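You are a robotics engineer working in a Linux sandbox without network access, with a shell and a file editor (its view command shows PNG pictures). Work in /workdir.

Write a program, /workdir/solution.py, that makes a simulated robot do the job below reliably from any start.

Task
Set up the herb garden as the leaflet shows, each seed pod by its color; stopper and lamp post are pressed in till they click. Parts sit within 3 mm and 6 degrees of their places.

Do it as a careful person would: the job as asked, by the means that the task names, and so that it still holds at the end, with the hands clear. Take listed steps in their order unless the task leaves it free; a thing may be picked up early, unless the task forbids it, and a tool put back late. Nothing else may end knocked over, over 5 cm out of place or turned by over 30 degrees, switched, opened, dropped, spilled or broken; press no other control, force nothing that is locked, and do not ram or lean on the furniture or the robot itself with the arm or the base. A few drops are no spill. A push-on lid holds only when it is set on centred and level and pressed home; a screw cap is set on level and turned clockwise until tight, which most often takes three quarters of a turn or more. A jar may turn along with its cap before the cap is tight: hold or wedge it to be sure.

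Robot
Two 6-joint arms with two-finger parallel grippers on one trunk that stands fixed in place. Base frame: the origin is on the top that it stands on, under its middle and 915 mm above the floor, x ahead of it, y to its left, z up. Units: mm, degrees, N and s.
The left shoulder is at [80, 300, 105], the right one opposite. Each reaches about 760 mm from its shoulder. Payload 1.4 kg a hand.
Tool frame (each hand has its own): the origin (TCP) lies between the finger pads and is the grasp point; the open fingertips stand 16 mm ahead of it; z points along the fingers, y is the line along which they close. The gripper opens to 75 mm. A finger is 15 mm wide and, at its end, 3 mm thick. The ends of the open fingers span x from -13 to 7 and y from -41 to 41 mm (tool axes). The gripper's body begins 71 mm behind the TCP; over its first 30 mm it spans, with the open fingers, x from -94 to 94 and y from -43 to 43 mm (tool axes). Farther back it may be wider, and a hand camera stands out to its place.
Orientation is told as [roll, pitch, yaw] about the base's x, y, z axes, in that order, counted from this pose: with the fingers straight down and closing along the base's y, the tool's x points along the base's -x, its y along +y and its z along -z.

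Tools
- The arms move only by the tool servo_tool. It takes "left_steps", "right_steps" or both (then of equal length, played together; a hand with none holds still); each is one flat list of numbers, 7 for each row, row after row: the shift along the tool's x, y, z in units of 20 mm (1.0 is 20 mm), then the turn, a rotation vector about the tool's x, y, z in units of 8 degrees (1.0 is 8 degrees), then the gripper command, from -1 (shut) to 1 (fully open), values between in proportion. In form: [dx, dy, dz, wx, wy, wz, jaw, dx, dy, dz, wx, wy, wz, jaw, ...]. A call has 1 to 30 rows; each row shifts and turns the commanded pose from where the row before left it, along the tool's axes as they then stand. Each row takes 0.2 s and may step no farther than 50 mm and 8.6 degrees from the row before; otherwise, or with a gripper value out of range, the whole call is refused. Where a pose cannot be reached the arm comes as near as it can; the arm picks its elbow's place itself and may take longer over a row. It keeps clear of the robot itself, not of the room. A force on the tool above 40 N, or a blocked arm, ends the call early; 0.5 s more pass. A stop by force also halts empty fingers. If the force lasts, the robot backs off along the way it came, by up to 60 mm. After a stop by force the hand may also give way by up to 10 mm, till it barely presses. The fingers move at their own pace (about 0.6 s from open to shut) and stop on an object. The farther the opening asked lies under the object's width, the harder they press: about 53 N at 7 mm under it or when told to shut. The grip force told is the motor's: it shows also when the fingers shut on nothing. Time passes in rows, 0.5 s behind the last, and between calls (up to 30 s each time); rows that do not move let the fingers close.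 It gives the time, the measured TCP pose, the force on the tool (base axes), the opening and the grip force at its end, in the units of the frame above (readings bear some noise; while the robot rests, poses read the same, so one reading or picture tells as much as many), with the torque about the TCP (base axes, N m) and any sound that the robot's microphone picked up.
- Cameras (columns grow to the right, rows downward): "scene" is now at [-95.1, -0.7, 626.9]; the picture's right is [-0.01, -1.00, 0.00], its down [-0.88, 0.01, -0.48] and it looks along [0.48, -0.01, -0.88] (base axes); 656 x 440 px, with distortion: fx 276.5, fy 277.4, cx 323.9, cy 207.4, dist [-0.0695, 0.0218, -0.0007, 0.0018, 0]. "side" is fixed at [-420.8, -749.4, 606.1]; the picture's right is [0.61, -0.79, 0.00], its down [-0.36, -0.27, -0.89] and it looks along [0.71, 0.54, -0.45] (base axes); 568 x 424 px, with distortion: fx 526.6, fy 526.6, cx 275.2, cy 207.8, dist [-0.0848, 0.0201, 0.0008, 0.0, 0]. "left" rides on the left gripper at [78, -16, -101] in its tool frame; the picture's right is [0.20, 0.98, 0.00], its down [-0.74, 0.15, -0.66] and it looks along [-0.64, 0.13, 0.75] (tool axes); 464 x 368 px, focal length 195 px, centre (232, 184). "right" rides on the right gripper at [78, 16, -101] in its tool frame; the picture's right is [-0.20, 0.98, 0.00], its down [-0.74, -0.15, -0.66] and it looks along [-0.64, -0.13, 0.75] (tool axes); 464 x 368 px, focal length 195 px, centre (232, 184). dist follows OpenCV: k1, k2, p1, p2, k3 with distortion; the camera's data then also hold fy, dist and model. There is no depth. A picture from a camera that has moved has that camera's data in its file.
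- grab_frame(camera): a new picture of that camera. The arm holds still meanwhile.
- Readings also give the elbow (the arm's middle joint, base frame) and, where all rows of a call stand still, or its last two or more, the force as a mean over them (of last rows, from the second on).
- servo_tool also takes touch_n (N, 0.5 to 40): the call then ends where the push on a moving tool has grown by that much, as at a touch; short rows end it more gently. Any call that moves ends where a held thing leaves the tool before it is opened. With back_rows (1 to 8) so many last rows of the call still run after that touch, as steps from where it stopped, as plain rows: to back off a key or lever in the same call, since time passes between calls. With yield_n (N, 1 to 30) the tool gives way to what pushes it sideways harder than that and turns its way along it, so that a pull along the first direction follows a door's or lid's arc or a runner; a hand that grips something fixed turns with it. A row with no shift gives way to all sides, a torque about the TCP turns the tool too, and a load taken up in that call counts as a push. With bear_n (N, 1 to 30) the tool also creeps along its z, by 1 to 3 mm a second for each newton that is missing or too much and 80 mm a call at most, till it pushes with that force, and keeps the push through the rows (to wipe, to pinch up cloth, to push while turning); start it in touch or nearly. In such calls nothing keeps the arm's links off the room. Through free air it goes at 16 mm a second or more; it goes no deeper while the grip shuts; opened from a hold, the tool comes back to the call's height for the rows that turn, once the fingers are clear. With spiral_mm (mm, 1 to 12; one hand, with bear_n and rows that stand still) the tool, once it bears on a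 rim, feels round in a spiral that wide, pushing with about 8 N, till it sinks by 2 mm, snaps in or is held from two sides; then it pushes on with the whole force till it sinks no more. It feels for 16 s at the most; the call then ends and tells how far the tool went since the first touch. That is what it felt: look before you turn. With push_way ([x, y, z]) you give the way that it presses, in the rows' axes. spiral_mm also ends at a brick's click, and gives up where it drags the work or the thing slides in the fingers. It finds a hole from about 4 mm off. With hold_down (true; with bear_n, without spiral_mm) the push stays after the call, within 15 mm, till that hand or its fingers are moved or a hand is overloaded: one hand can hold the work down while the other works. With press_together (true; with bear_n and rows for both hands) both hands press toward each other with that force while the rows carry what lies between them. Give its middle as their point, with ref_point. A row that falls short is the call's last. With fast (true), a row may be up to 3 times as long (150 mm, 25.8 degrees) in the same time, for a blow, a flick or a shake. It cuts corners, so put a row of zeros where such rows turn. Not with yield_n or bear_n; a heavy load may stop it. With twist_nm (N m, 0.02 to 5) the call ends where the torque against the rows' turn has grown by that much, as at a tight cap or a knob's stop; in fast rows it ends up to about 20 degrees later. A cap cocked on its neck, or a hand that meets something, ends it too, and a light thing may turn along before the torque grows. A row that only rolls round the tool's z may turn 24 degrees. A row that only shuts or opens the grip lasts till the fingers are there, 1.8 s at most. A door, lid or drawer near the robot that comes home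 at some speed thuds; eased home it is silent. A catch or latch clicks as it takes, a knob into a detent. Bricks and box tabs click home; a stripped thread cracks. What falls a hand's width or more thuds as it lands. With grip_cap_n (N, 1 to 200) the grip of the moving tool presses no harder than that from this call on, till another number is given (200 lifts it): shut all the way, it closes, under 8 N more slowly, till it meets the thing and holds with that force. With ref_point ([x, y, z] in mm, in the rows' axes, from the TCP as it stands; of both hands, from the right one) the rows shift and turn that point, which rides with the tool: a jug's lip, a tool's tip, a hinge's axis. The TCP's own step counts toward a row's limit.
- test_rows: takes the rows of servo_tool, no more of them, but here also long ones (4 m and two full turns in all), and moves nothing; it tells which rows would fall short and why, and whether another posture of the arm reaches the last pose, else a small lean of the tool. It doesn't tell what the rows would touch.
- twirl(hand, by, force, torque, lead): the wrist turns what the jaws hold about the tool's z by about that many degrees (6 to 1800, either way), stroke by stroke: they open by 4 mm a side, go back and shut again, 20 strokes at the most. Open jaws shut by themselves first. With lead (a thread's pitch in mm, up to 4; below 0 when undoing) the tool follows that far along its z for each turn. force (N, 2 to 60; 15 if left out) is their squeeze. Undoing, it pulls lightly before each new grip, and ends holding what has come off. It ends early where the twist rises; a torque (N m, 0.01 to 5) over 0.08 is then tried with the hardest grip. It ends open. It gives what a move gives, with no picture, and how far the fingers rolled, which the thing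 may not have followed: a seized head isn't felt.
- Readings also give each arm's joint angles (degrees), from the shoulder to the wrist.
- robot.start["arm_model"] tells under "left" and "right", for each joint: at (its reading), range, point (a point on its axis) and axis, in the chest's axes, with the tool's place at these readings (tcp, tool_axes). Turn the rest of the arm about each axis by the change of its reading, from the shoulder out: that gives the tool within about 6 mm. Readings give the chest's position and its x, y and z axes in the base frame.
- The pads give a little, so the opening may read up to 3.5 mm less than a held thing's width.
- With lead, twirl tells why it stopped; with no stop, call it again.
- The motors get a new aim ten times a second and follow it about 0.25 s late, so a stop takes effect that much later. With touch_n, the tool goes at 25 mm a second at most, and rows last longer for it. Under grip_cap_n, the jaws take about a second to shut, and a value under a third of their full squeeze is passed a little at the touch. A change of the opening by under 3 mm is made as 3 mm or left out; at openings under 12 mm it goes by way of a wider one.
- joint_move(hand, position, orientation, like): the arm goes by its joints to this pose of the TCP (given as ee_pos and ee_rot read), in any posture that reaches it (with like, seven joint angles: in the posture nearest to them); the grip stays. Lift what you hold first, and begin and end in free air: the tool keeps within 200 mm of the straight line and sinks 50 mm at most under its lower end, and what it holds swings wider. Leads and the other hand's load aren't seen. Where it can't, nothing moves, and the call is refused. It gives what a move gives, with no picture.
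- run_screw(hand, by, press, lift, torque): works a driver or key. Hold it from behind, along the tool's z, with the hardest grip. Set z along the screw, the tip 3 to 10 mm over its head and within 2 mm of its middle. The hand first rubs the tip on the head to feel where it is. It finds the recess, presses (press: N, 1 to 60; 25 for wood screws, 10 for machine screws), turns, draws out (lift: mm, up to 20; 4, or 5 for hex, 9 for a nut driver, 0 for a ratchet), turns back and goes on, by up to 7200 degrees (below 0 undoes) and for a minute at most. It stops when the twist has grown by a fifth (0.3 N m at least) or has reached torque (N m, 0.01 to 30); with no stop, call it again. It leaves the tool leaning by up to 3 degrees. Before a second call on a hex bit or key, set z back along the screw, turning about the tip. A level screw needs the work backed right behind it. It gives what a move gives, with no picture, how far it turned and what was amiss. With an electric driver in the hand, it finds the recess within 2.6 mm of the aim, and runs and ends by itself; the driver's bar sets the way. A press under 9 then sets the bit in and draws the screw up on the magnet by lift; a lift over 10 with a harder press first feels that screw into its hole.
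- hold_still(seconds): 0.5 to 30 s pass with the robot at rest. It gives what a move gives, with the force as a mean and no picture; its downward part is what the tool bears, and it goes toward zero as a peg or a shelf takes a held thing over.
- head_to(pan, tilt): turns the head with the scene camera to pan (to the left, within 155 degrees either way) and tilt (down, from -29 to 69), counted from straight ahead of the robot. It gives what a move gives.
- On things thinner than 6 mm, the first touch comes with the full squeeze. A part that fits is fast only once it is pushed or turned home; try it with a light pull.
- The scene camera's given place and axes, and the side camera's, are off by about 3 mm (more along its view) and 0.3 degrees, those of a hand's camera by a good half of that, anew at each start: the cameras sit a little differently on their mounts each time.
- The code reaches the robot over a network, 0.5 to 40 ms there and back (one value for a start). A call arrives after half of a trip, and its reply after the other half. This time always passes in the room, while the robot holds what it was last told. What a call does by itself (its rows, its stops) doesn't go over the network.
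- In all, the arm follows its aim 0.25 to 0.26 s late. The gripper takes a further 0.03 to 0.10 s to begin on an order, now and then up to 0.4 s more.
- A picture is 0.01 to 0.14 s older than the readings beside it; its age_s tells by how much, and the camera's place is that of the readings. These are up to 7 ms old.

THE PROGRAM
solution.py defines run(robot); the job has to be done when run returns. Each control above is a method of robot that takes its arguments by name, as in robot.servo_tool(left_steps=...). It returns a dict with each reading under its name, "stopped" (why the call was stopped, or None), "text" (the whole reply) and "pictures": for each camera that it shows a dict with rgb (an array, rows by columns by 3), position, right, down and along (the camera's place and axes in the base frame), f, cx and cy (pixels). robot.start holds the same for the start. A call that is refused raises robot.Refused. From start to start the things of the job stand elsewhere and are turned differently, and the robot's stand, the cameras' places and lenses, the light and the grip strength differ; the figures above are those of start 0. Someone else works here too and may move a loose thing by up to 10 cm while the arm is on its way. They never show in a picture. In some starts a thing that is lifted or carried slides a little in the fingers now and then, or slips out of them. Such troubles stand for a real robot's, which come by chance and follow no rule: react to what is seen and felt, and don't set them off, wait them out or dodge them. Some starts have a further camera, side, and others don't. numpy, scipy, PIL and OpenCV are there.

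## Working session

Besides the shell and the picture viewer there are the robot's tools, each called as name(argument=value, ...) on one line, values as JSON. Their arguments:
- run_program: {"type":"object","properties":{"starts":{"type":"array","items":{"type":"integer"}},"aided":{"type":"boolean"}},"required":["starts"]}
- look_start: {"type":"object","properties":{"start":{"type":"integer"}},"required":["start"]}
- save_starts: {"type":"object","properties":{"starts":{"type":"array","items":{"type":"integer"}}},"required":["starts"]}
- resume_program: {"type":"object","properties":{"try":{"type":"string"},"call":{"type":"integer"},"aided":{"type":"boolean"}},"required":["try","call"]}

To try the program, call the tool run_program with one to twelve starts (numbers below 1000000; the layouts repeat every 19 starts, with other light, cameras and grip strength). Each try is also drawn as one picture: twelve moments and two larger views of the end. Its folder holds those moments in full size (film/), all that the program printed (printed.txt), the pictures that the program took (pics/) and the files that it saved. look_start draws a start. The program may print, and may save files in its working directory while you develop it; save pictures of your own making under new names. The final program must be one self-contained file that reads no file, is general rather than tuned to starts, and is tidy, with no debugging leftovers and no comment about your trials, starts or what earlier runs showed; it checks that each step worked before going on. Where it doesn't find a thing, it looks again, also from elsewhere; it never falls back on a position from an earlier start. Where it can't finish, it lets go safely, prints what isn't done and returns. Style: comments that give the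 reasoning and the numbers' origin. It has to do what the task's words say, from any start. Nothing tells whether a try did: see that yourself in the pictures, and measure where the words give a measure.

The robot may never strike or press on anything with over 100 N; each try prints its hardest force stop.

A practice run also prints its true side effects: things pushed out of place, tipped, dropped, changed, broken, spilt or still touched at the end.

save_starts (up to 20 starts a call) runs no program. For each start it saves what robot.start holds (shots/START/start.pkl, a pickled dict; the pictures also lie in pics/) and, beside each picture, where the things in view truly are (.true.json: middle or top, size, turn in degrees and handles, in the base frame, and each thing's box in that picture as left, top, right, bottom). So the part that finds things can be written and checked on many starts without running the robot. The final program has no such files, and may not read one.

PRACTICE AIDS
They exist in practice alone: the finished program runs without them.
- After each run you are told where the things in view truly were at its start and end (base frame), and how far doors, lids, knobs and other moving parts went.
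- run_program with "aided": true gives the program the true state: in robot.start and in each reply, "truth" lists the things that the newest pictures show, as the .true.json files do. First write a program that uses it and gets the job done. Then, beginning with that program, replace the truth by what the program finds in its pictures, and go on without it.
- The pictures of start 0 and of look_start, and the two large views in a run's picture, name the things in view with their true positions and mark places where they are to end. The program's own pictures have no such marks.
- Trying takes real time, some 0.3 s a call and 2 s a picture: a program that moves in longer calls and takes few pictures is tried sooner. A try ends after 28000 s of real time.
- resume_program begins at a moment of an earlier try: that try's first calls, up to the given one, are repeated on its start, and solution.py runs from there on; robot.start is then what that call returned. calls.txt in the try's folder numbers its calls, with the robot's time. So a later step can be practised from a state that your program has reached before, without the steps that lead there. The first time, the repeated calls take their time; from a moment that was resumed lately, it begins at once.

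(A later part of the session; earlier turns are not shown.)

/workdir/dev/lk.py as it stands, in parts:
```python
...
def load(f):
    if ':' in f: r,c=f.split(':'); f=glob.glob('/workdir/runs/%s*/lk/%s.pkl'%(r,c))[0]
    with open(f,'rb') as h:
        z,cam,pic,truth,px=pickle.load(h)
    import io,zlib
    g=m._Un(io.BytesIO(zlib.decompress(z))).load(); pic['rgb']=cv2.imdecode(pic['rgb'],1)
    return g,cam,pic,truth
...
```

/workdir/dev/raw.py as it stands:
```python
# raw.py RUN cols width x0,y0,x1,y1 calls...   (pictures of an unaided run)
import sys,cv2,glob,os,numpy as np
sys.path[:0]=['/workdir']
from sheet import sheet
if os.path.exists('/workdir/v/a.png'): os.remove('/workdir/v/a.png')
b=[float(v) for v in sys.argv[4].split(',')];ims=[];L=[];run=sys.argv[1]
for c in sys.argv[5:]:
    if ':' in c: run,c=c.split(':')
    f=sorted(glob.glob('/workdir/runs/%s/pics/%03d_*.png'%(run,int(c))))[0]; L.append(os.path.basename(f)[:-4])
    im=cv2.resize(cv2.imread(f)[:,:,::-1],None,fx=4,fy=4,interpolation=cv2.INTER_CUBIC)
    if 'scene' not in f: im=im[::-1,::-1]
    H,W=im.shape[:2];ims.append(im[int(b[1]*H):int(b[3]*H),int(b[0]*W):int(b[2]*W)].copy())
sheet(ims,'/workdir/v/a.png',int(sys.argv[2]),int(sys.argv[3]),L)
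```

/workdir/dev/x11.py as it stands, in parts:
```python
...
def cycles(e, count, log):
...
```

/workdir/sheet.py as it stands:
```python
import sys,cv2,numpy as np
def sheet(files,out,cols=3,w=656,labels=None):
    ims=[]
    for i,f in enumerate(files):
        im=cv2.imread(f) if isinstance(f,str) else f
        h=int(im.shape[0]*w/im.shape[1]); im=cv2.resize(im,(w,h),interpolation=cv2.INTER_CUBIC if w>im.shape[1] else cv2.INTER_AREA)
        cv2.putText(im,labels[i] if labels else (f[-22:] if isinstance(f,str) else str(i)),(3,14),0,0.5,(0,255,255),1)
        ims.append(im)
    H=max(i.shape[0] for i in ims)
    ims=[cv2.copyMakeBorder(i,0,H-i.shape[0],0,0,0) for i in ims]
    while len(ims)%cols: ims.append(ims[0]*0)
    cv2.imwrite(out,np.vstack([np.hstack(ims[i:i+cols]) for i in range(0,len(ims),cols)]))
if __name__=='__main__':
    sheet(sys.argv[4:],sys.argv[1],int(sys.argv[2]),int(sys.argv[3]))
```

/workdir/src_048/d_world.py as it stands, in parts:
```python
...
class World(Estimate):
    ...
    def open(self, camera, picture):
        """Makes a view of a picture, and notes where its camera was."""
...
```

View /workdir/v/a.png

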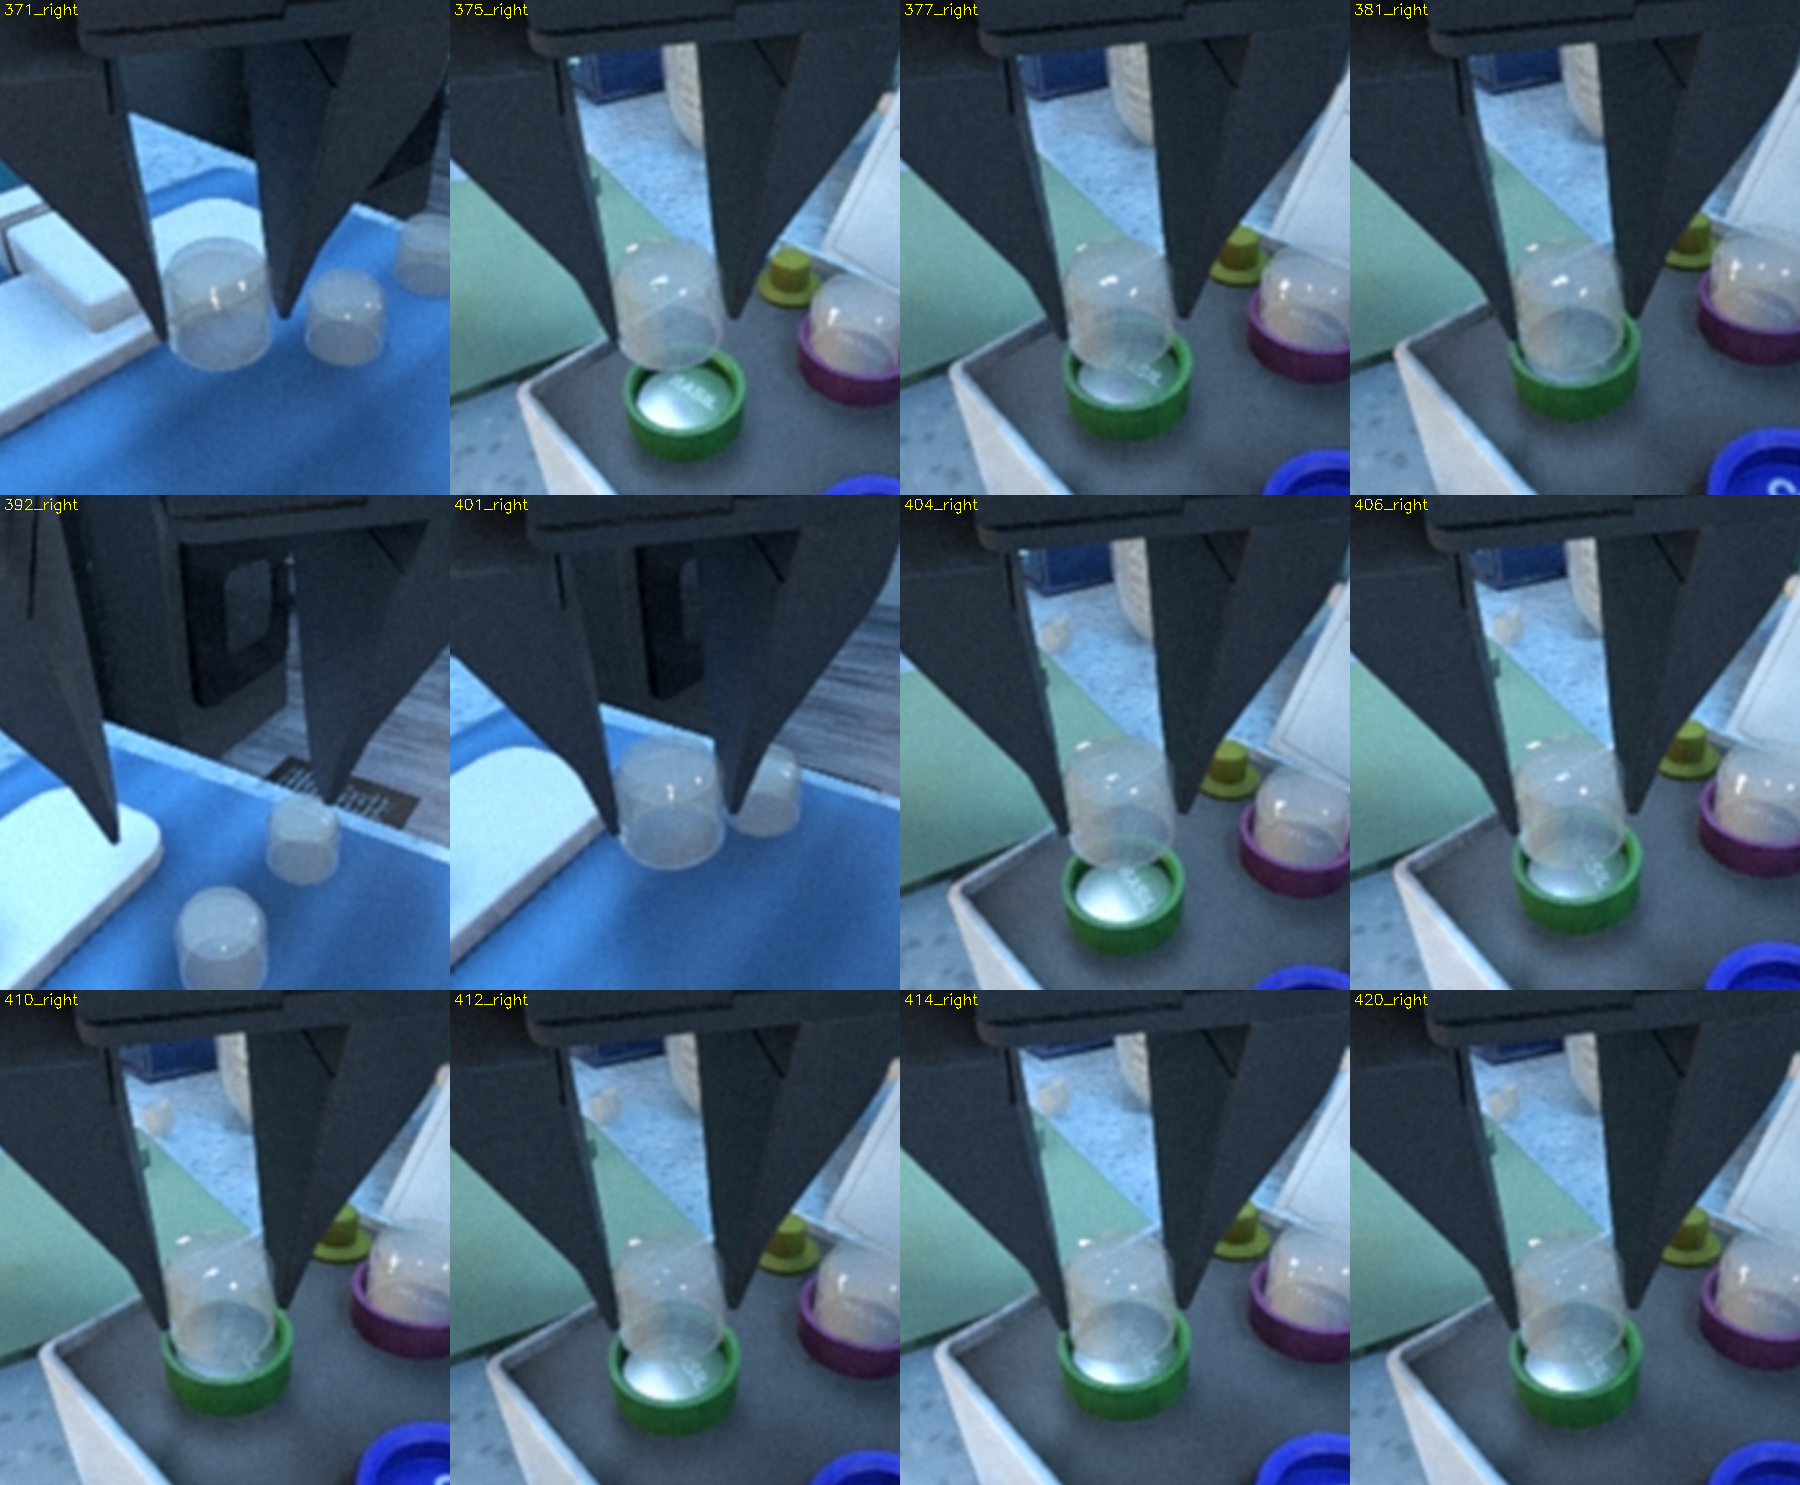

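```bash
cd /workdir && sed -i 's/cv2.imread(f)\[:,:,::-1\]/cv2.imread(f)/' dev/raw.py && cat > dev/pl.py <<'EOF'
# lists the pictures of an unaided run from the first dome on
import glob,json,os,sys
fs=sorted(glob.glob('/workdir/runs/%s/pics/*.json'%sys.argv[1]))
a,b=int(sys.argv[2]),int(sys.argv[3])
for f in fs:
    n=int(os.path.basename(f)[:3])
    if a<=n<=b:
        j=json.load(open(f)); p=j['position']; print('%s %d,%d,%.1f'%(os.path.basename(f)[:5],p[0],p[1],p[2]),end=' | ')
print()
EOF
for s in 300 301 302; do echo "== $s"; python dev/pl.py 049_start$s 300 490; done
```

```text
== 300
301_r 163,42,180.9 | 304_r 159,-372,193.4 | 306_r 158,-372,155.0 | 310_r 158,-372,137.8 | 312_r 159,-372,179.1 | 314_r 191,-107,222.9 | 316_r 191,-107,207.7 | 320_r 192,-107,189.2 | 324_r 191,-108,162.8 | 328_r 191,-108,190.1 | 330_r 204,-289,170.4 | 332_r 202,-288,135.9 | 336_r 204,-286,111.0 | 339_r 203,-287,151.2 | 341_r 261,-8,214.1 | 343_r 260,-9,197.9 | 347_r 260,-10,186.1 | 353_r 260,-12,216.3 | 356_r 211,-318,169.8 | 358_r 212,-320,134.2 | 362_r 211,-319,108.4 | 364_r 211,-319,148.7 | 366_r 246,-81,212.3 | 368_r 244,-80,196.7 | 371_r 235,-91,176.2 | 378_r 199,-315,133.4 | 385_r 214,-321,169.4 | 387_r 213,-319,132.8 | 392_r 213,-319,108.5 | 394_r 213,-319,147.6 | 396_r 245,-83,210.4 | 398_r 245,-80,194.8 | 401_r 244,-81,187.2 | 403_r 244,-80,187.1 | 405_r 245,-79,186.4 | 407_r 244,-79,185.8 | 413_r 244,-80,211.2 | 416_r 230,-352,171.0 | 418_r 227,-355,134.7 | 422_r 227,-354,109.6 | 424_r 227,-354,149.4 | 427_r 204,11,213.1 | 429_r 202,12,197.7 | 434_r 202,11,188.6 | 441_r 202,11,215.3 | 444_r 228,-413,170.3 | 446_r 227,-414,135.6 | 450_r 227,-414,109.8 | 452_r 226,-412,150.5 | 455_r 205,-63,212.1 | 457_r 207,-60,194.6 | 462_r 206,-61,187.2 | 468_r 208,-60,210.0 | 471_r 253,-453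,170.5 | 473_r 249,-454,133.7 | 477_r 249,-453,108.8 | 479_r 248,-453,148.1 | 483_r 189,-112,211.3 | 485_r 188,-110,192.0 | 489_r 189,-111,185.5 | 
== 301
301_r 158,-340,154.7 | 305_r 158,-340,134.7 | 308_r 158,-339,175.2 | 310_r 161,-75,222.5 | 312_r 163,-75,209.2 | 317_r 163,-75,189.9 | 322_r 164,-74,163.5 | 327_r 164,-75,189.1 | 329_r 216,-281,170.2 | 331_r 214,-283,134.1 | 335_r 214,-282,108.7 | 337_r 213,-282,149.1 | 340_r 244,0,211.0 | 342_r 243,1,197.8 | 346_r 244,0,189.3 | 352_r 244,0,213.0 | 354_r 222,-314,169.7 | 356_r 222,-315,133.5 | 361_r 220,-315,107.6 | 363_r 220,-314,149.3 | 365_r 232,-72,211.9 | 367_r 232,-71,195.2 | 370_r 233,-70,187.9 | 372_r 233,-71,185.8 | 379_r 234,-70,208.3 | 381_r 238,-349,169.6 | 383_r 234,-350,132.3 | 387_r 235,-351,109.6 | 389_r 234,-350,150.0 | 392_r 186,19,212.5 | 394_r 186,20,198.7 | 399_r 186,19,191.3 | 405_r 187,19,213.1 | 408_r 234,-411,170.4 | 410_r 235,-412,133.0 | 414_r 236,-411,108.3 | 417_r 235,-409,149.5 | 420_r 196,-50,211.0 | 422_r 194,-50,196.4 | 427_r 196,-50,188.2 | 429_r 196,-52,186.7 | 435_r 197,-49,210.4 | 439_l 189,121,193.4 | 446_r 194,-28,262.7 | 448_r 196,-24,225.9 | 452_r 196,-24,204.5 | 455_r 198,-25,245.3 | 458_r 219,-560,121.5 | 465_r 235,-411,170.4 | 467_r 228,-415,134.4 | 471_r 229,-416,108.9 | 474_r 229,-414,149.9 | 477_r 196,-48,211.7 | 479_r 197,-48,196.5 | 483_r 197,-50,188.7 | 489_r 198,-47,210.9 | 
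== 302
303_r 179,41,193.6 | 306_r 151,-383,192.8 | 308_r 151,-382,156.8 | 312_r 153,-381,138.8 | 314_r 153,-382,178.7 | 316_r 212,-108,221.6 | 318_r 213,-105,208.7 | 323_r 213,-107,190.3 | 327_r 212,-107,163.8 | 331_r 214,-106,190.7 | 333_r 187,-291,171.6 | 335_r 186,-293,135.8 | 339_r 186,-293,111.2 | 342_r 186,-294,151.3 | 344_r 250,11,218.1 | 346_r 249,13,198.0 | 351_r 250,13,187.8 | 357_r 250,14,211.4 | 360_r 200,-321,170.7 | 362_r 199,-323,135.7 | 366_r 198,-323,110.1 | 368_r 197,-323,148.7 | 370_r 264,-77,211.9 | 372_r 263,-77,196.1 | 376_r 261,-77,188.0 | 379_r 262,-77,185.9 | 386_r 263,-75,214.1 | 389_l 263,56,187.4 | 397_r 219,34,198.0 | 399_r 221,36,164.0 | 403_r 222,36,139.7 | 405_r 223,35,180.7 | 407_r 200,-322,148.5 | 415_r 201,-325,174.8 | 417_r 194,-321,134.8 | 421_r 196,-322,111.3 | 423_r 195,-322,151.7 | 425_r 265,-76,212.3 | 427_r 265,-76,196.6 | 431_r 265,-76,188.1 | 438_r 265,-72,213.6 | 440_r 224,-354,171.6 | 442_r 222,-354,136.5 | 446_r 220,-355,110.4 | 448_r 217,-354,148.8 | 451_r 215,11,213.8 | 453_r 213,10,200.1 | 456_r 215,10,189.1 | 464_r 217,12,212.4 | 467_l 253,207,180.2 | 470_r 248,-391,168.6 | 472_r 248,-391,133.3 | 479_r 249,-390,108.0 | 481_r 248,-389,147.8 | 484_r 203,-42,212.4 | 486_r 203,-41,195.0 | 490_r 203,-40,187.5 | 
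```

```bash
cd /workdir && python dev/raw.py 049_start300 5 360 .36,.38,.64,.75 364 366 368 371 378 049_start301:420 422 427 429 435 049_start302:370 372 376 379 386 && ls -la v/a.png
```

```text
-rw-r--r-- 1 agent agent 2565289 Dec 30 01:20 v/a.png
```

View /workdir/v/a.png

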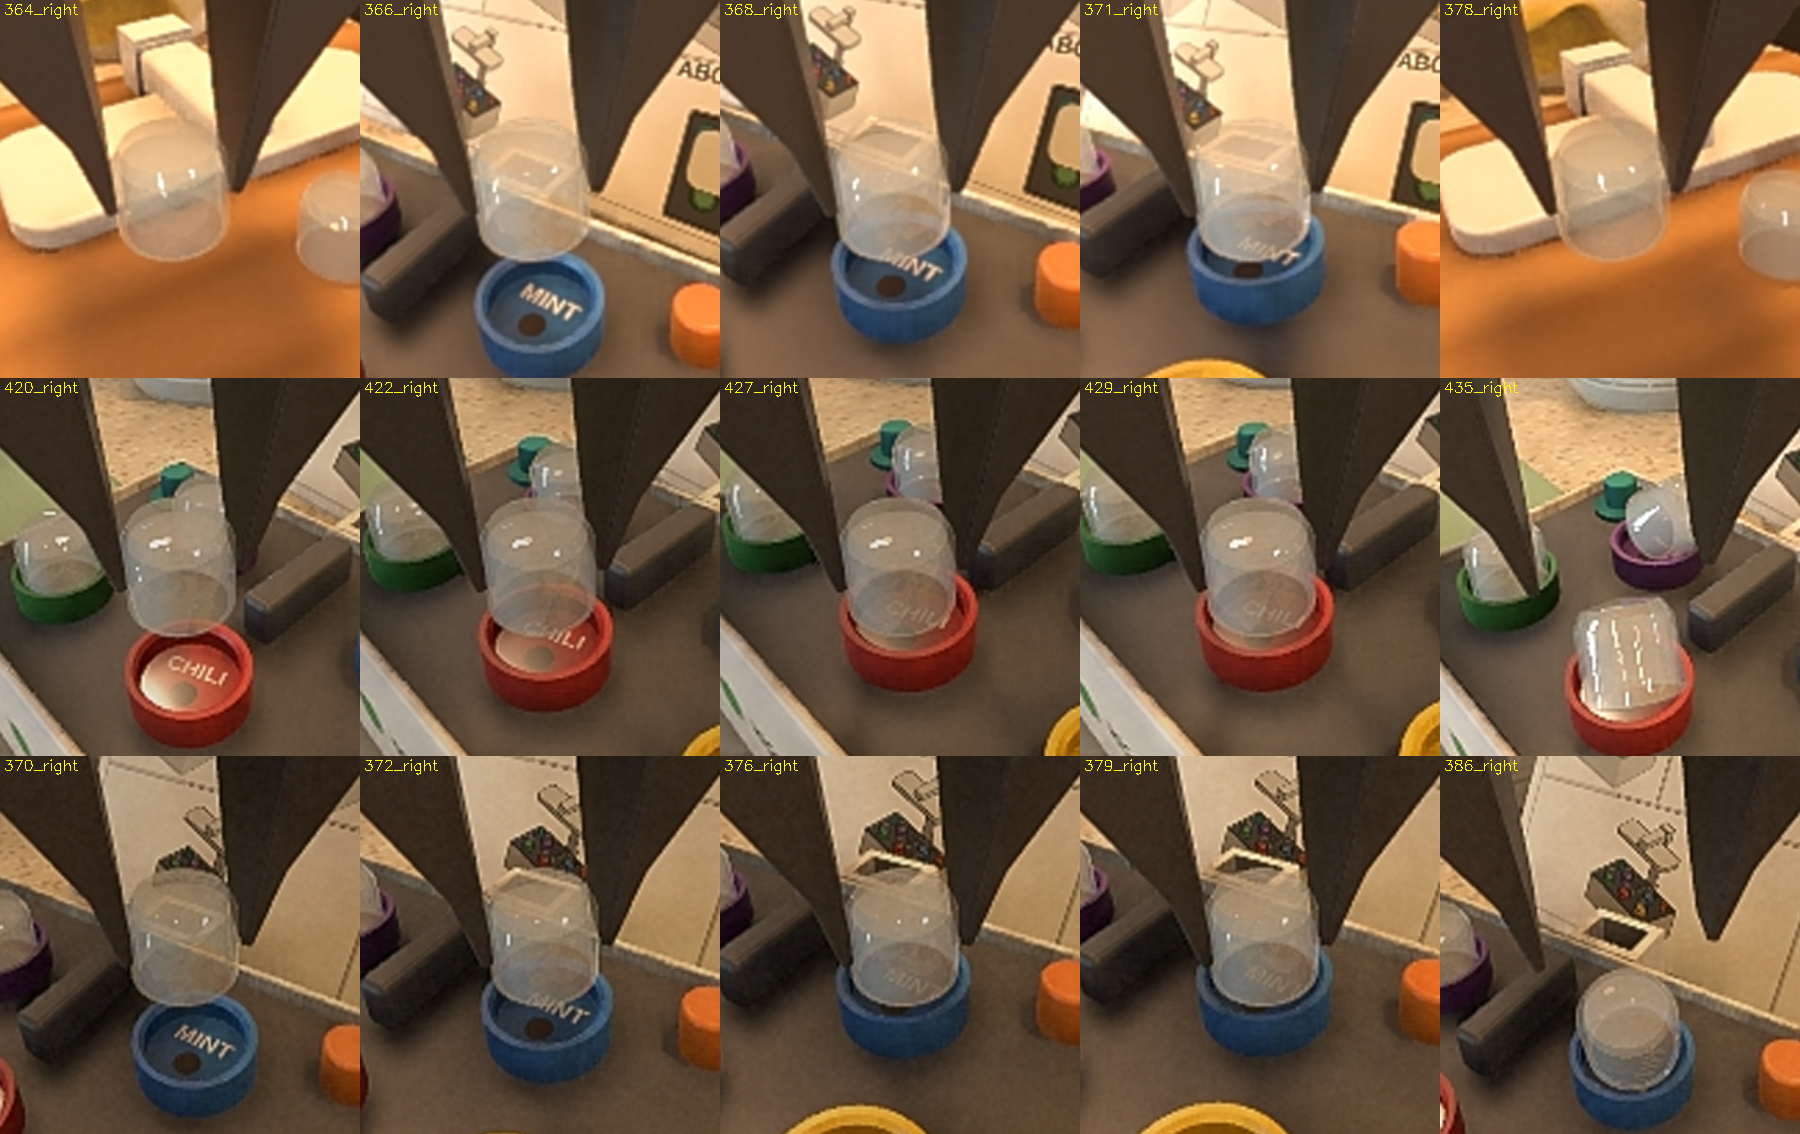

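```bash
cd /workdir && python dev/pl.py 049_start301 490 700 && python dev/raw.py 049_start301 4 450 .3,.3,.7,.8 352 405 435 439 477 489 && ls -la v/a.png; cat > dev/t86.py <<'EOF'
import glob,json,numpy as np,collections
c=collections.defaultdict(list)
for f in glob.glob('/workdir/runs/042*/cycles.txt'):
    for l in open(f):
        r=json.loads(l); sp=sorted(np.abs(r['spin'])); c[(r['h'],r['sq'])].append((abs(r['own']),np.sum(np.abs(r['spin']))-abs(r['own']),abs(r['dyaw'])))
        c[f.split('/')[-2]].append(c[(r['h'],r['sq'])][-1])
for k in sorted(c,key=str):
    a=np.array(c[k]); print(k,len(a),'own',np.percentile(a[:,0],[50,75,90,99]).round(),'others',np.percentile(a[:,1],[50,75,90,99]).round(),'dome',np.percentile(a[:,2],[50,75,90,99]).round())
EOF
python dev/t86.py
```

```text
492_r 255,-450,168.4 | 494_r 254,-450,131.9 | 501_r 255,-452,109.2 | 503_r 254,-449,149.9 | 506_r 178,-103,209.5 | 508_r 178,-100,193.2 | 511_r 179,-103,187.3 | 517_r 180,-102,211.2 | 520_l 209,446,287.6 | 523_l 211,444,215.0 | 527_l 211,445,186.6 | 529_l 211,445,225.3 | 532_r 305,-208,63.2 | 533_l 222,37,265.7 | 535_r 304,-208,62.9 | 536_l 228,39,245.3 | 559_r 278,-403,104.5 | 561_r 279,-403,70.0 | 566_r 279,-403,40.0 | 568_r 270,-399,75.5 | 573_l 211,258,333.1 | 574_r 158,46,253.4 | 576_l 211,258,333.3 | 577_r 166,41,238.1 | 591_l 211,257,334.7 | 592_r 167,59,237.4 | 596_l 211,257,335.0 | 597_r 171,62,268.8 | 
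-rw-r--r-- 1 agent agent 1655046 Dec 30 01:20 v/a.png
(2, 25) 148 own [ 0.  1.  2. 10.] others [ 0.  0.  0. 12.] dome [0. 0. 1. 2.]
(2, 8) 101 own [ 0.  1.  3. 12.] others [ 0.  0.  0. 75.] dome [0. 0. 1. 6.]
(6, 25) 96 own [0. 1. 2. 9.] others [0. 0. 0. 3.] dome [0. 1. 2. 4.]
(6, 8) 128 own [ 0.  1.  4. 11.] others [0. 0. 0. 9.] dome [ 0.  1.  2. 10.]
(9.5, 25) 118 own [0. 1. 2. 6.] others [0. 0. 0. 5.] dome [ 0.  1.  2. 17.]
(9.5, 8) 91 own [0. 1. 2. 4.] others [0. 0. 0. 5.] dome [ 0.  1.  2. 10.]
042_start119 176 own [0. 1. 2. 9.] others [ 0.  0.  0. 21.] dome [ 0.  1.  2. 12.]
042_start203 166 own [ 0.  1.  2. 11.] others [0. 0. 0. 7.] dome [0. 1. 1. 2.]
042_start209 100 own [0. 0. 2. 8.] others [ 0.  0.  0. 20.] dome [ 0.  0.  1. 14.]
042_start210 112 own [0. 1. 3. 9.] others [0. 0. 0. 1.] dome [0. 1. 1. 9.]
042_start45 128 own [ 0.  1.  3. 11.] others [ 0.  0.  0. 50.] dome [0. 1. 2. 9.]
```

View /workdir/v/a.png

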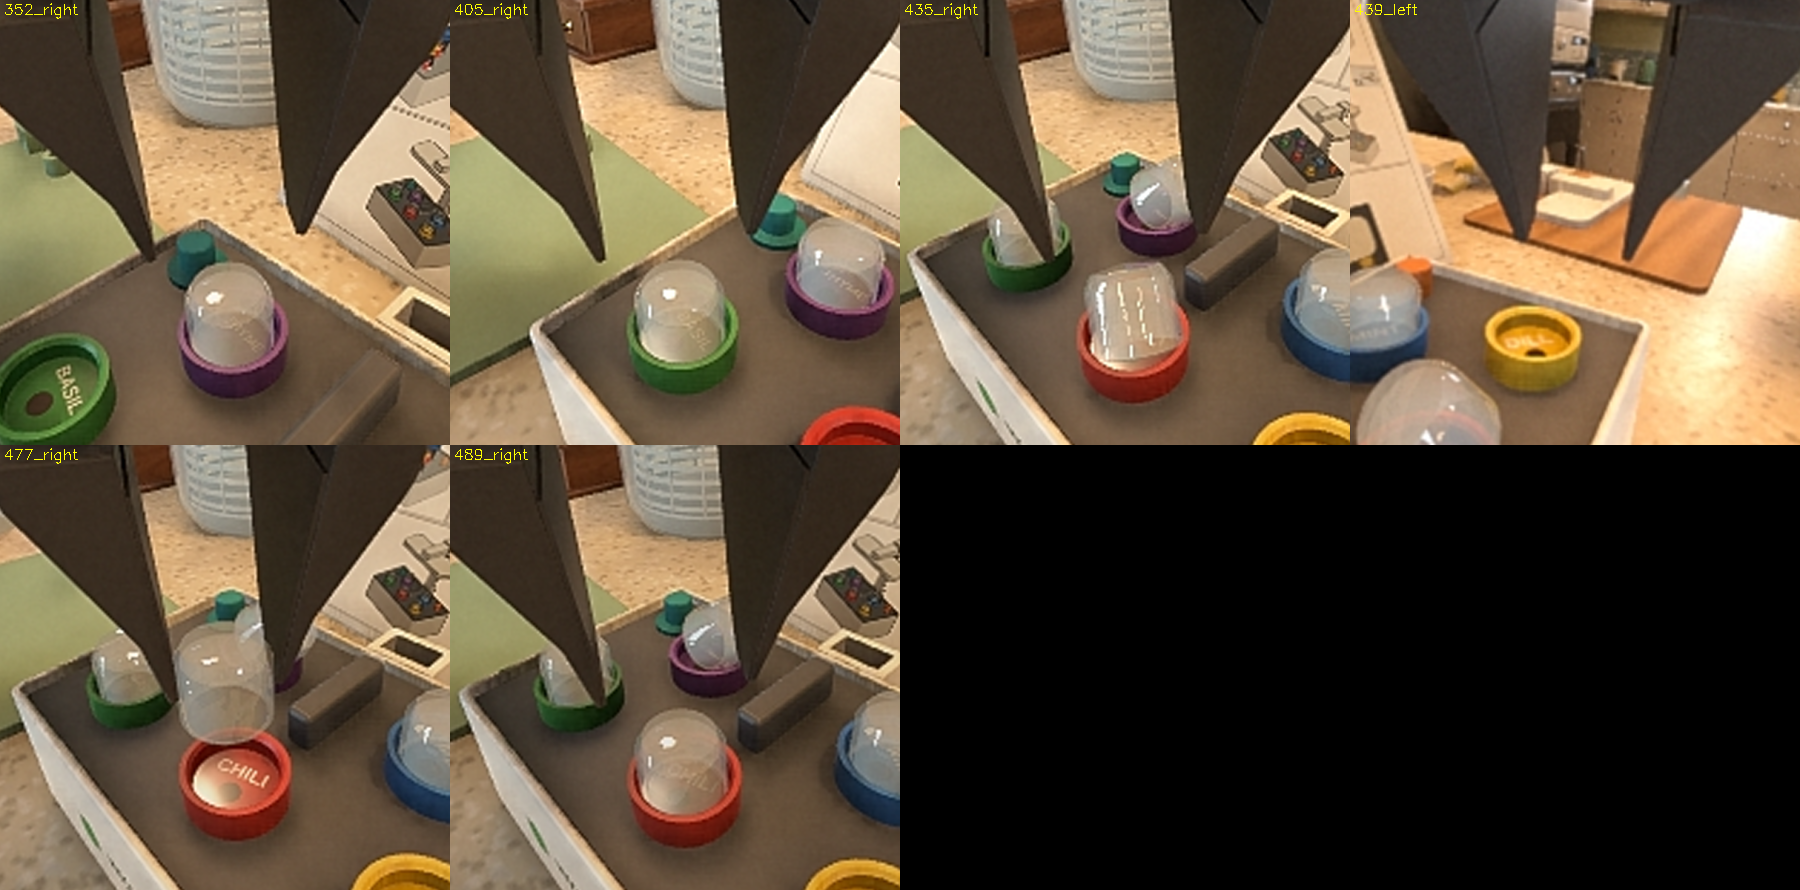

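```bash
cd /workdir && cat > dev/t87.py <<'EOF'
# jolts: yaw jumps of seated pods between looks, by phase
import glob,pickle,re,numpy as np,collections,sys
wrap=lambda a:(a+180)%360-180
ev=[];cnt=collections.Counter();big=collections.Counter()
for d in sorted(sum((glob.glob('/workdir/runs/%s*'%r) for r in sys.argv[1:]),[])):
    L=open(d+'/out.txt').read().split('\n'); cur=None; last={}; tags=[]; lines=[]; lastn=0
    for l in L:
        s=l.split()
        if l.startswith('=='): cur=' '.join(s[1:3])
        if not s: continue
        if s[0]=='look':
            n=int(s[1]); truth=pickle.load(open('%s/lk/%d.pkl'%(d,n),'rb'))[3] or []
            now={t['name'].split()[0]:t['yaw'] for t in truth if 'seed' in t['name'] and t['centre'][2] in(60,61) and t['centre'][1]>-200}
            deck=[t['yaw'] for t in truth if 'deck' in t['name']]
            if deck:
                now={k:v-deck[0] for k,v in now.items()}
                ch={k:round(wrap(now[k]-last[k][0])) for k in now if k in last and last[k][1]==lastn}
                kind=('pod' if cur and cur.endswith('pod') else cur and cur.split()[0],'+'.join(dict.fromkeys(t for t in tags if t not in('glide','weigh','plan','watch','text:','##','==','poll','in','way'))))
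                if ch:
                    cnt[kind]+=1
                    if sum(abs(v)>5 for v in ch.values())>=2 or max(map(abs,ch.values()))>25:
                        big[kind]+=1; ev.append((d[-12:],n,cur,kind[1],ch,[x.strip()[:70] for x in lines if x.split()[0] in('IN','hangs','BLOCKED')]))
                for k in now: last[k]=(now[k],n)
                lastn=n; tags=[]; lines=[]
        else: tags.append(s[0]); lines.append(l)
for k,v in big.most_common(): print(v,'/',cnt[k],k)
for e in ev:
    if 'dome' in e[2]: print(*e)
EOF
python dev/t87.py 043 048 | cut -c1-330
```

```text
7 / 114 ('dome', 'hangs+IN')
1 / 16 ('hood', 'seen+touch+down+slid+righted+sunk+IN+pressed+eased')
1 / 2 ('hood', 'seen+touch+down+slid+righted+sunk+IN+wiggled+rocked+pressed+eased+travel')
1 / 3 ('hood', 'seen+touch+down+slid+righted+sunk+IN+rocked+pressed+eased+travel')
043_start209 417 dome red hangs+IN {'basil': 2, 'chili': -17, 'dill': 23, 'thyme': 0, 'mint': 2} ['hangs [-1.  -0.4  9.5  0.  -0.2  0. ] [-0.3  0.2  1.8] TRUE [270.0, 45', 'IN [ 0.4 -0.1  2.5  0.  -0.1  0. ] [ 0.7 -0.7  2.1]']
043_start213 304 dome purple hangs+IN {'basil': 21, 'chili': -14, 'dill': -9, 'thyme': 19, 'mint': -27} ['hangs [-0.5 -0.2  9.1  0.1  0.  -0. ] [2.5 4.2 2.2] TRUE [312.0, 87.0]', 'IN [ 0.1 -0.1  0.6 -0.1  0.1  0. ] [3.5 6.2 1.5]']
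048_start219 349 dome blue hangs+IN {'basil': -9, 'chili': -40, 'dill': -5, 'thyme': 1, 'mint': -27} ['hangs [-0.9  0.5  8.9 -0.1 -0.2 -0. ] [2.1 2.3 1.7] TRUE [316.0, 5.0] ', 'IN [-0.8  0.5 -0.1  0.  -0.   0. ] [2.2 1.9 3.6]']
048_start223 375 dome blue hangs+IN {'basil': 17, 'chili': 0, 'dill': 0, 'thyme': -1, 'mint': 17} ['hangs [-0.6 -0.7  7.9  0.  -0.1  0. ] [2.4 2.5 2.1] TRUE [341.0, -4.0]', 'IN [ 0.5  0.2 -1.7  0.1  0.4 -0. ] [-0.3 -1.   2.1]']
048_start223 402 dome green hangs+IN {'basil': -3, 'chili': 8, 'dill': -26, 'thyme': -1, 'mint': 4} ['hangs [-1.2  0.3  8.   0.3  0.2 -0. ] [1.8 4.  1.8] TRUE [261.0, 97.0]', 'IN [-0.7 -0.9  2.6  0.1  0.2 -0. ] [3.2 5.5 1.8]']
048_start226 363 dome purple hangs+IN {'basil': 7, 'chili': 25, 'dill': 6, 'thyme': 0, 'mint': 0} ['hangs [ 0.1  0.3  7.6 -0.1  0.2  0. ] [-5.5 -7.3 -3.5] TRUE [329.0, 89', 'IN [-0.8  0.4 -0.7  0.1  0.2 -0. ] [4.8 7.3 2.3]']
048_start227 389 dome red hangs+IN {'basil': -6, 'chili': -10, 'dill': -1, 'thyme': -2, 'mint': 1} ['hangs [-0.5  0.5  8.8  0.  -0.   0. ] [0.4 0.4 2. ] TRUE [243.0, 38.0]', 'IN [-0.1  0.1  2.3 -0.  -0.  -0. ] [0.6 0.7 2.1]']
```

```bash
cd /workdir && for r in 035 037 038 041; do echo "#### $r"; python dev/t87.py $r | cut -c1-250; done; awk '/^class Dropping/{f=1} /^class Turning/{f=0} f' src_040/g_job.py | head -60
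```

```text
#### 035
5 / 83 ('dome', 'seen')
1 / 465 ('dome', '')
1 / 37 ('dome', 'BLOCKED+travel')
035_start100 325 dome purple seen {'basil': -26, 'chili': 46, 'dill': -38, 'thyme': -4, 'mint': -11} []
035_start100 352 dome blue seen {'basil': 52, 'chili': 13, 'dill': -4, 'thyme': -2, 'mint': 5} []
035_start100 364 dome blue seen {'basil': 0, 'chili': -1, 'dill': -8, 'thyme': -1, 'mint': -7} []
/035_start45 341 dome purple seen {'basil': 9, 'chili': 7, 'dill': 20, 'thyme': -4, 'mint': 31} []
/035_start45 493 dome purple seen {'basil': 42, 'chili': 17, 'dill': -8, 'thyme': -6, 'mint': 22} []
/035_start45 494 dome purple  {'basil': -12, 'chili': -20, 'dill': 4, 'thyme': -4, 'mint': -9} []
/035_start45 498 dome purple BLOCKED+travel {'basil': 12, 'chili': 9, 'dill': 5, 'thyme': 0, 'mint': 8} ['BLOCKED [-1.1 -0.  -0.6 -0.1 -0.2 -0. ] [3.1 4.5 2.4] TRUE [337.0, 77.']
#### 037
1 / 10 ('hood', 'seen+touch+down+slid+righted+sunk+IN+pressed+eased+travel')
#### 038
2 / 67 ('dome', 'width')
1 / 75 ('dome', 'hangs')
1 / 137 ('dome', '')
038_start119 371 dome blue hangs {'basil': 23, 'chili': -14, 'dill': 0, 'thyme': 7, 'mint': 22} ['hangs [-1.   0.   8.3 -0.1  0.   0. ] [-3.2 -3.6 -1.8] TRUE [312.0, -1']
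038_start121 397 dome purple width {'basil': -5, 'chili': -26, 'dill': 13, 'mint': 3} []
038_start123 425 dome blue width {'basil': -8, 'chili': -18, 'dill': -6, 'thyme': 2, 'mint': 8} []
038_start123 427 dome blue  {'basil': -7, 'chili': -17, 'dill': 0, 'thyme': 2, 'mint': -1} []
#### 041
2 / 93 ('dome', 'hangs')
1 / 61 ('dome', 'seen')
041_start200 377 dome red hangs {'basil': 5, 'chili': 3, 'dill': -9, 'thyme': -10, 'mint': 6} ['hangs [ 0.3  0.5  9.6  0.   0.2 -0. ] [2.2 2.5 2.3] TRUE [249.0, 40.0]']
041_start203 335 dome blue seen {'basil': -1, 'chili': 0, 'dill': 0, 'thyme': -4, 'mint': -37} []
041_start210 416 dome yellow hangs {'basil': 2, 'chili': -1, 'dill': 34, 'thyme': 1, 'mint': -1} ['hangs [-1.2  0.   9.1  0.   0.1 -0. ] [1.1 1.3 2.3] TRUE [268.0, -32.0']
class Dropping(Errand):
    """Drops a dome in from just over its rim. Set down there in the fingers, it makes the light pod rattle and spin."""

    # The ways in which a dome comes to rest over its seat, as measured in close-up pictures:
    # upright within its play, or leaning any way round with one side on the rim.
    UPRIGHT = [flat(x, y, -.7) for x in (-.8, 0, .8) for y in (-.8, 0, .8)]
    RESTS = UPRIGHT + [flat(yaw=way) @ frame((-back, 0, height), (0, tilt, 0)) @ flat(yaw=-way)
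                       for tilt, back, height in ((19, 3.8, 2.8), (23, 4.7, 3.2), (46, 1, 5.9))
                       for way in range(0, 360, 20)]

    @property
    def hangs(self):
        """Whether the dome would fall in. The rim's chamfer catches it from 3 mm off; half of that is kept in hand."""
        return length(self.offset[:2]) < 1.4 and self.offset[2] < self.step.entry + 3

    def lift(self):
        leaning = self.part.parent is self.base
        super().lift()
        if leaning:  # its tilt in the fingers is hard to see, so it is set down and gripped anew
            raise Trouble('it has to be stood upright first')

    def insert(self, misses):
        self.carry(False)
        self.glide(self.over(self.step.entry + 10), step=3)
        self.look()
        self.show('seen')
        for height in (6, 4, 2.5, *[1.5] * 9):
            self.glide(self.over(self.step.entry + height), step=1.5)
            if self.hangs:
                self.look()
                self.show('hangs')
                if self.hangs:
                    return True
        self.show('BLOCKED')
        return False

    def sits(self):
        """Tries all rests on the pictures. A lean toward a camera hardly shows, so in doubt the hands take turns."""
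        gardener, part, sums = self.gardener, self.part, 0
        for side, distance in ((self.side, 0), (OTHER[self.side], 130), (self.side, 130), (OTHER[self.side], 180)):
            self.settle()
            if distance:
                gardener.make_room(side)
                self.watch(side, distance)
            part.located = False  # so that it does not sway the fit of its pod
            view = gardener.look(side)
            sums += self.world.rate(view, part, self.seat @ self.RESTS)
            scores = sums[:, 0] / sums[:, 1].clip(20)
            upright, leaning = scores[:len(self.UPRIGHT)].max(), scores[len(self.UPRIGHT):].max()
            note('   poll %s upright %.2f leaning %.2f tilt %.0f' % (side, upright, leaning, tilt_of(self.RESTS[scores.argmax()])))
            self.show('polled')
            if abs(upright - leaning) > .08 and scores.max() > .45 and (upright > leaning or distance):
                break
        self.settle()
        part.local = part.local @ self.RESTS[scores.argmax()]
        return upright > max(leaning, CLEAR)
```

```bash
cd /workdir && cat > dev/t88.py <<'EOF'
import glob,json,numpy as np,collections
c=collections.defaultdict(list)
for f in glob.glob('/workdir/runs/042*/cycles.txt'):
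    for l in open(f):
        r=json.loads(l); o=np.sum(np.abs(r['spin']))-abs(r['own'])
        if o>6 or abs(r['own'])>14: print(f.split('/')[-2][4:],r['pod'],r['i'],r['h'],r['sq'],r['off'][:3],r['f'],r['spin'],'tilt',r['tilt'],'d',r['d'])
EOF
python dev/t88.py; grep -h "real" runs/042*/printed.txt; grep -h "real" runs/048*/printed.txt | head -3; python dev/pl.py 049_start308 330 800 | cut -c1-3500
```

```text
start45 thyme 43 2 8 [-0.4, -0.4, 0.7] [4.54, 5.63, 1.95] [-7.0, -32.0, 7.0, -12.0, 40.0] tilt 0 d [0.0, -1.0, 29.0]
start45 thyme 48 2 25 [0.1, 0.1, -0.4] [2.77, 3.69, 2.43] [0.0, -23.0, 0.0, 4.0, 42.0] tilt 0 d [-1.0, 0.0, 29.0]
start45 mint 7 6 8 [0.2, 0.2, 5.5] [2.8, 2.52, 2.37] [0.0, -5.0, 5.0, 1.0, 3.0] tilt 0 d [1.0, 0.0, 29.0]
start203 mint 20 9.5 25 [-1.4, -1.5, 7.1] [1.09, 1.93, 1.36] [-1.0, 0.0, -13.0, -1.0, 2.0] tilt 0 d [0.0, 0.0, 29.0]
start203 mint 37 9.5 8 [-0.3, -0.0, 9.8] [1.58, 2.68, 1.7] [-1.0, 22.0, -14.0, -1.0, -4.0] tilt 0 d [0.0, 0.0, 29.0]
start203 basil 40 2 25 [-0.1, -0.1, 1.6] [0.95, 3.25, 2.02] [17.0, 0.0, 0.0, -1.0, 0.0] tilt 0 d [1.0, 0.0, 29.0]
start210 thyme 11 2 8 [-0.5, 0.5, 2.5] [4.39, 6.18, 1.95] [-25.0, -19.0, 8.0, 8.0, 23.0] tilt 0 d [0.0, 0.0, 29.0]
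start209 thyme 43 2 25 [0.1, 0.1, 1.0] [1.54, 3.21, 2.49] [-1.0, -2.0, 7.0, 7.0, -10.0] tilt 0 d [0.0, -1.0, 29.0]
start209 thyme 44 2 8 [-0.2, 0.1, 1.3] [1.64, 2.36, 1.7] [-1.0, -3.0, 0.0, -5.0, 31.0] tilt 0 d [-1.0, 0.0, 29.0]
start119 thyme 13 2 8 [0.5, 0.6, 2.3] [4.73, 6.58, 2.5] [-17.0, 6.0, -16.0, 2.0, 3.0] tilt 0 d [0.0, 1.0, 29.0]
start119 thyme 14 6 8 [-0.8, -1.2, 6.8] [3.82, 5.14, 1.49] [-6.0, 30.0, -36.0, 9.0, 18.0] tilt 0 d [0.0, 1.0, 29.0]
start119 basil 30 6 25 [-0.4, -0.6, 5.5] [-1.56, -3.68, -0.45] [4.0, -14.0, 0.0, 0.0, 0.0] tilt 0 d [-1.0, 0.0, 29.0]
calls 1938 real 8608 cpu 304
calls 277 real 1459 cpu 140
calls 1826 real 7865 cpu 302
calls 1678 real 5556 cpu 226
calls 1378 real 6194 cpu 248
calls 1506 real 6613 cpu 259
calls 523 real 3531 cpu 143
calls 561 real 3576 cpu 155
calls 542 real 4135 cpu 140
333_r 190,-100,186.8 | 337_r 193,-98,161.8 | 341_r 194,-99,186.7 | 343_r 200,-277,166.2 | 345_r 200,-277,131.5 | 349_r 197,-277,103.9 | 352_r 196,-276,142.2 | 354_r 226,16,203.5 | 356_r 225,18,190.2 | 360_r 227,17,182.7 | 362_r 227,17,181.8 | 371_r 224,15,204.2 | 376_l 290,181,191.1 | 383_r 277,-29,196.7 | 385_r 277,-30,162.5 | 395_r 202,-310,164.7 | 397_r 202,-311,132.1 | 401_r 202,-313,105.8 | 403_r 199,-312,145.9 | 406_r 224,17,206.4 | 408_r 223,13,200.5 | 424_r 228,16,201.3 | 426_r 225,15,197.2 | 442_r 228,15,198.9 | 444_r 223,14,193.7 | 460_r 225,16,197.5 | 462_r 224,15,193.6 | 478_r 227,15,197.0 | 480_r 223,15,191.8 | 497_r 191,-315,127.1 | 507_r 221,-351,165.2 | 509_r 219,-353,130.0 | 515_r 217,-352,106.2 | 517_r 213,-348,145.5 | 520_r 226,13,207.4 | 522_r 222,13,199.4 | 538_r 226,18,197.8 | 540_r 224,17,194.0 | 556_r 227,19,196.3 | 558_r 224,18,192.1 | 574_r 224,16,199.1 | 576_r 224,18,193.7 | 592_r 220,15,189.8 | 594_r 221,13,187.7 | 599_r 208,-4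,114.1 | 611_r 204,-340,65.3 | 622_r 223,-351,166.2 | 624_r 222,-349,128.5 | 630_r 221,-348,106.5 | 632_r 217,-345,146.1 | 635_r 226,14,206.7 | 637_r 224,15,190.1 | 644_r 226,15,184.1 | 650_r 223,11,207.3 | 654_r 212,-411,165.7 | 656_r 213,-413,132.3 | 660_r 215,-414,107.2 | 662_r 211,-410,147.1 | 665_r 239,-70,205.2 | 667_r 241,-73,191.5 | 670_r 241,-72,184.4 | 676_r 242,-72,207.6 | 679_l 303,87,179.3 | 687_r 258,-67,256.2 | 689_r 260,-62,222.4 | 694_r 262,-60,198.2 | 696_r 262,-61,239.1 | 699_r 233,-564,158.2 | 706_r 209,-412,169.0 | 708_r 212,-417,130.8 | 712_r 212,-417,108.1 | 714_r 211,-414,150.7 | 717_r 239,-73,207.6 | 719_r 240,-71,188.6 | 725_r 241,-71,183.5 | 731_r 244,-69,204.6 | 734_l 345,80,190.2 | 741_r 300,-76,257.9 | 743_r 297,-76,221.7 | 747_r 298,-78,198.1 | 749_r 298,-79,239.3 | 752_r 277,-576,173.4 | 761_r 218,-407,167.9 | 763_r 219,-414,133.9 | 767_r 219,-412,107.2 | 769_r 219,-410,147.4 | 772_r 252,-57,220.3 | 774_r 252,-54,207.8 | 778_r 253,-54,201.2 | 784_r 254,-53,225.6 | 787_l 254,76,196.9 | 795_r 243,-42,256.5 | 797_r 242,-41,223.0 | 
```

```bash
cd /workdir && python dev/pl.py 049_start303 330 800 | cut -c1-3000; python dev/raw.py 049_start308 6 300 .33,.35,.67,.8 360 362 371 376 383 385 406 408 424 426 594 599 611 644 650 670 676 679 725 731 734 778 784 787 && ls -la v/a.png
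```

```text
330_r 207,-293,131.5 | 334_r 209,-292,106.9 | 337_r 208,-292,147.3 | 339_r 215,6,208.2 | 341_r 215,12,193.2 | 344_r 215,11,186.4 | 350_r 216,12,211.9 | 353_r 214,-324,168.4 | 355_r 216,-324,129.7 | 360_r 216,-324,107.4 | 362_r 214,-324,147.7 | 364_r 227,-78,208.3 | 366_r 228,-78,192.5 | 370_r 227,-78,186.2 | 377_r 228,-77,209.7 | 379_r 231,-358,165.9 | 381_r 229,-358,130.2 | 385_r 231,-358,105.9 | 387_r 230,-357,146.5 | 391_r 179,12,209.2 | 393_r 179,13,194.1 | 396_r 180,11,185.1 | 402_r 184,13,208.5 | 405_r 228,-419,167.8 | 407_r 229,-418,130.7 | 412_r 228,-418,105.2 | 414_r 224,-414,146.0 | 417_r 184,-60,209.2 | 419_r 189,-60,188.5 | 424_r 187,-61,181.9 | 430_r 187,-62,206.1 | 433_r 187,-58,190.0 | 437_r 187,-60,184.7 | 440_r 187,-60,182.9 | 446_r 188,-61,206.8 | 448_r 187,-58,194.9 | 451_r 186,-60,185.4 | 454_r 188,-61,183.6 | 461_r 188,-61,208.5 | 463_r 189,-60,192.0 | 467_r 188,-61,185.1 | 469_r 188,-61,183.2 | 475_r 187,-63,205.4 | 477_r 187,-61,190.4 | 483_r 188,-61,184.1 | 491_r 224,-420,139.8 | 498_r 225,-416,167.7 | 500_r 225,-415,130.5 | 504_r 225,-417,105.9 | 506_r 222,-415,145.4 | 509_r 182,-58,207.1 | 512_r 188,-56,189.8 | 516_r 186,-60,184.5 | 519_r 187,-60,184.9 | 525_r 186,-61,207.8 | 527_r 187,-59,193.0 | 531_r 187,-60,185.5 | 534_r 187,-60,183.9 | 540_r 187,-61,207.7 | 542_r 189,-58,194.5 | 546_r 187,-60,186.7 | 549_r 187,-61,183.4 | 551_r 189,-61,183.8 | 557_r 187,-62,207.5 | 559_r 188,-59,191.4 | 563_r 187,-61,183.7 | 569_r 188,-63,206.6 | 571_r 187,-58,190.2 | 576_r 188,-60,182.1 | 584_r 220,-418,138.7 | 591_r 223,-411,168.2 | 593_r 222,-414,129.9 | 597_r 222,-415,106.6 | 599_r 221,-414,148.2 | 602_r 184,-59,208.6 | 605_r 189,-56,191.7 | 609_r 187,-58,185.5 | 615_r 188,-59,208.8 | 617_r 189,-55,193.2 | 622_r 188,-58,185.4 | 625_r 188,-58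,187.1 | 631_r 188,-60,209.4 | 633_r 189,-57,194.7 | 640_r 189,-59,185.6 | 647_r 188,-60,208.8 | 649_r 188,-57,196.6 | 654_r 188,-58,186.7 | 660_r 187,-60,208.1 | 662_r 189,-57,195.0 | 666_r 188,-58,186.5 | 669_r 189,-59,184.8 | 672_r 188,-60,184.4 | 680_r 186,-61,208.9 | 684_l 184,88,190.0 | 687_r 178,-39,204.3 | 693_r 115,-34,136.2 | 695_r 118,-32,93.2 | 699_r 116,-30,73.6 | 701_r 116,-29,113.6 | 704_r 203,-523,143.7 | 708_r 207,-526,147.6 | 711_r 182,-540,99.6 | 718_r 221,-415,170.1 | 720_r 210,-417,131.3 | 724_r 211,-417,106.8 | 726_r 210,-415,146.6 | 729_r 184,-58,207.0 | 731_r 189,-57,193.8 | 736_r 188,-58,185.9 | 742_r 187,-57,210.3 | 744_r 187,-57,210.4 | 748_s -102,-48,638.5 | 750_r 247,-459,164.6 | 752_r 250,-459,129.8 | 756_r 250,-461,105.2 | 758_r 250,-461,150.6 | 761_r 175,-103,205.0 | 763_r 175,-113,187.1 | 768_r 176,-112,179.9 | 774_r 176,-110,206.7 | 777_l 230,66,195.4 | 781_r 160,-84,192.0 | 784_l 163,64,225.2 | 786_l 243,440,291.7 | 788_l 240,443,218.3 | 792_l 241,442,189.0 | 794_l 241,442,229.4 | 798_r 296,-239,77.9 | 799_l 216,28,266.0 | 
-rw-r--r-- 1 agent agent 3124104 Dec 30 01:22 v/a.png
```

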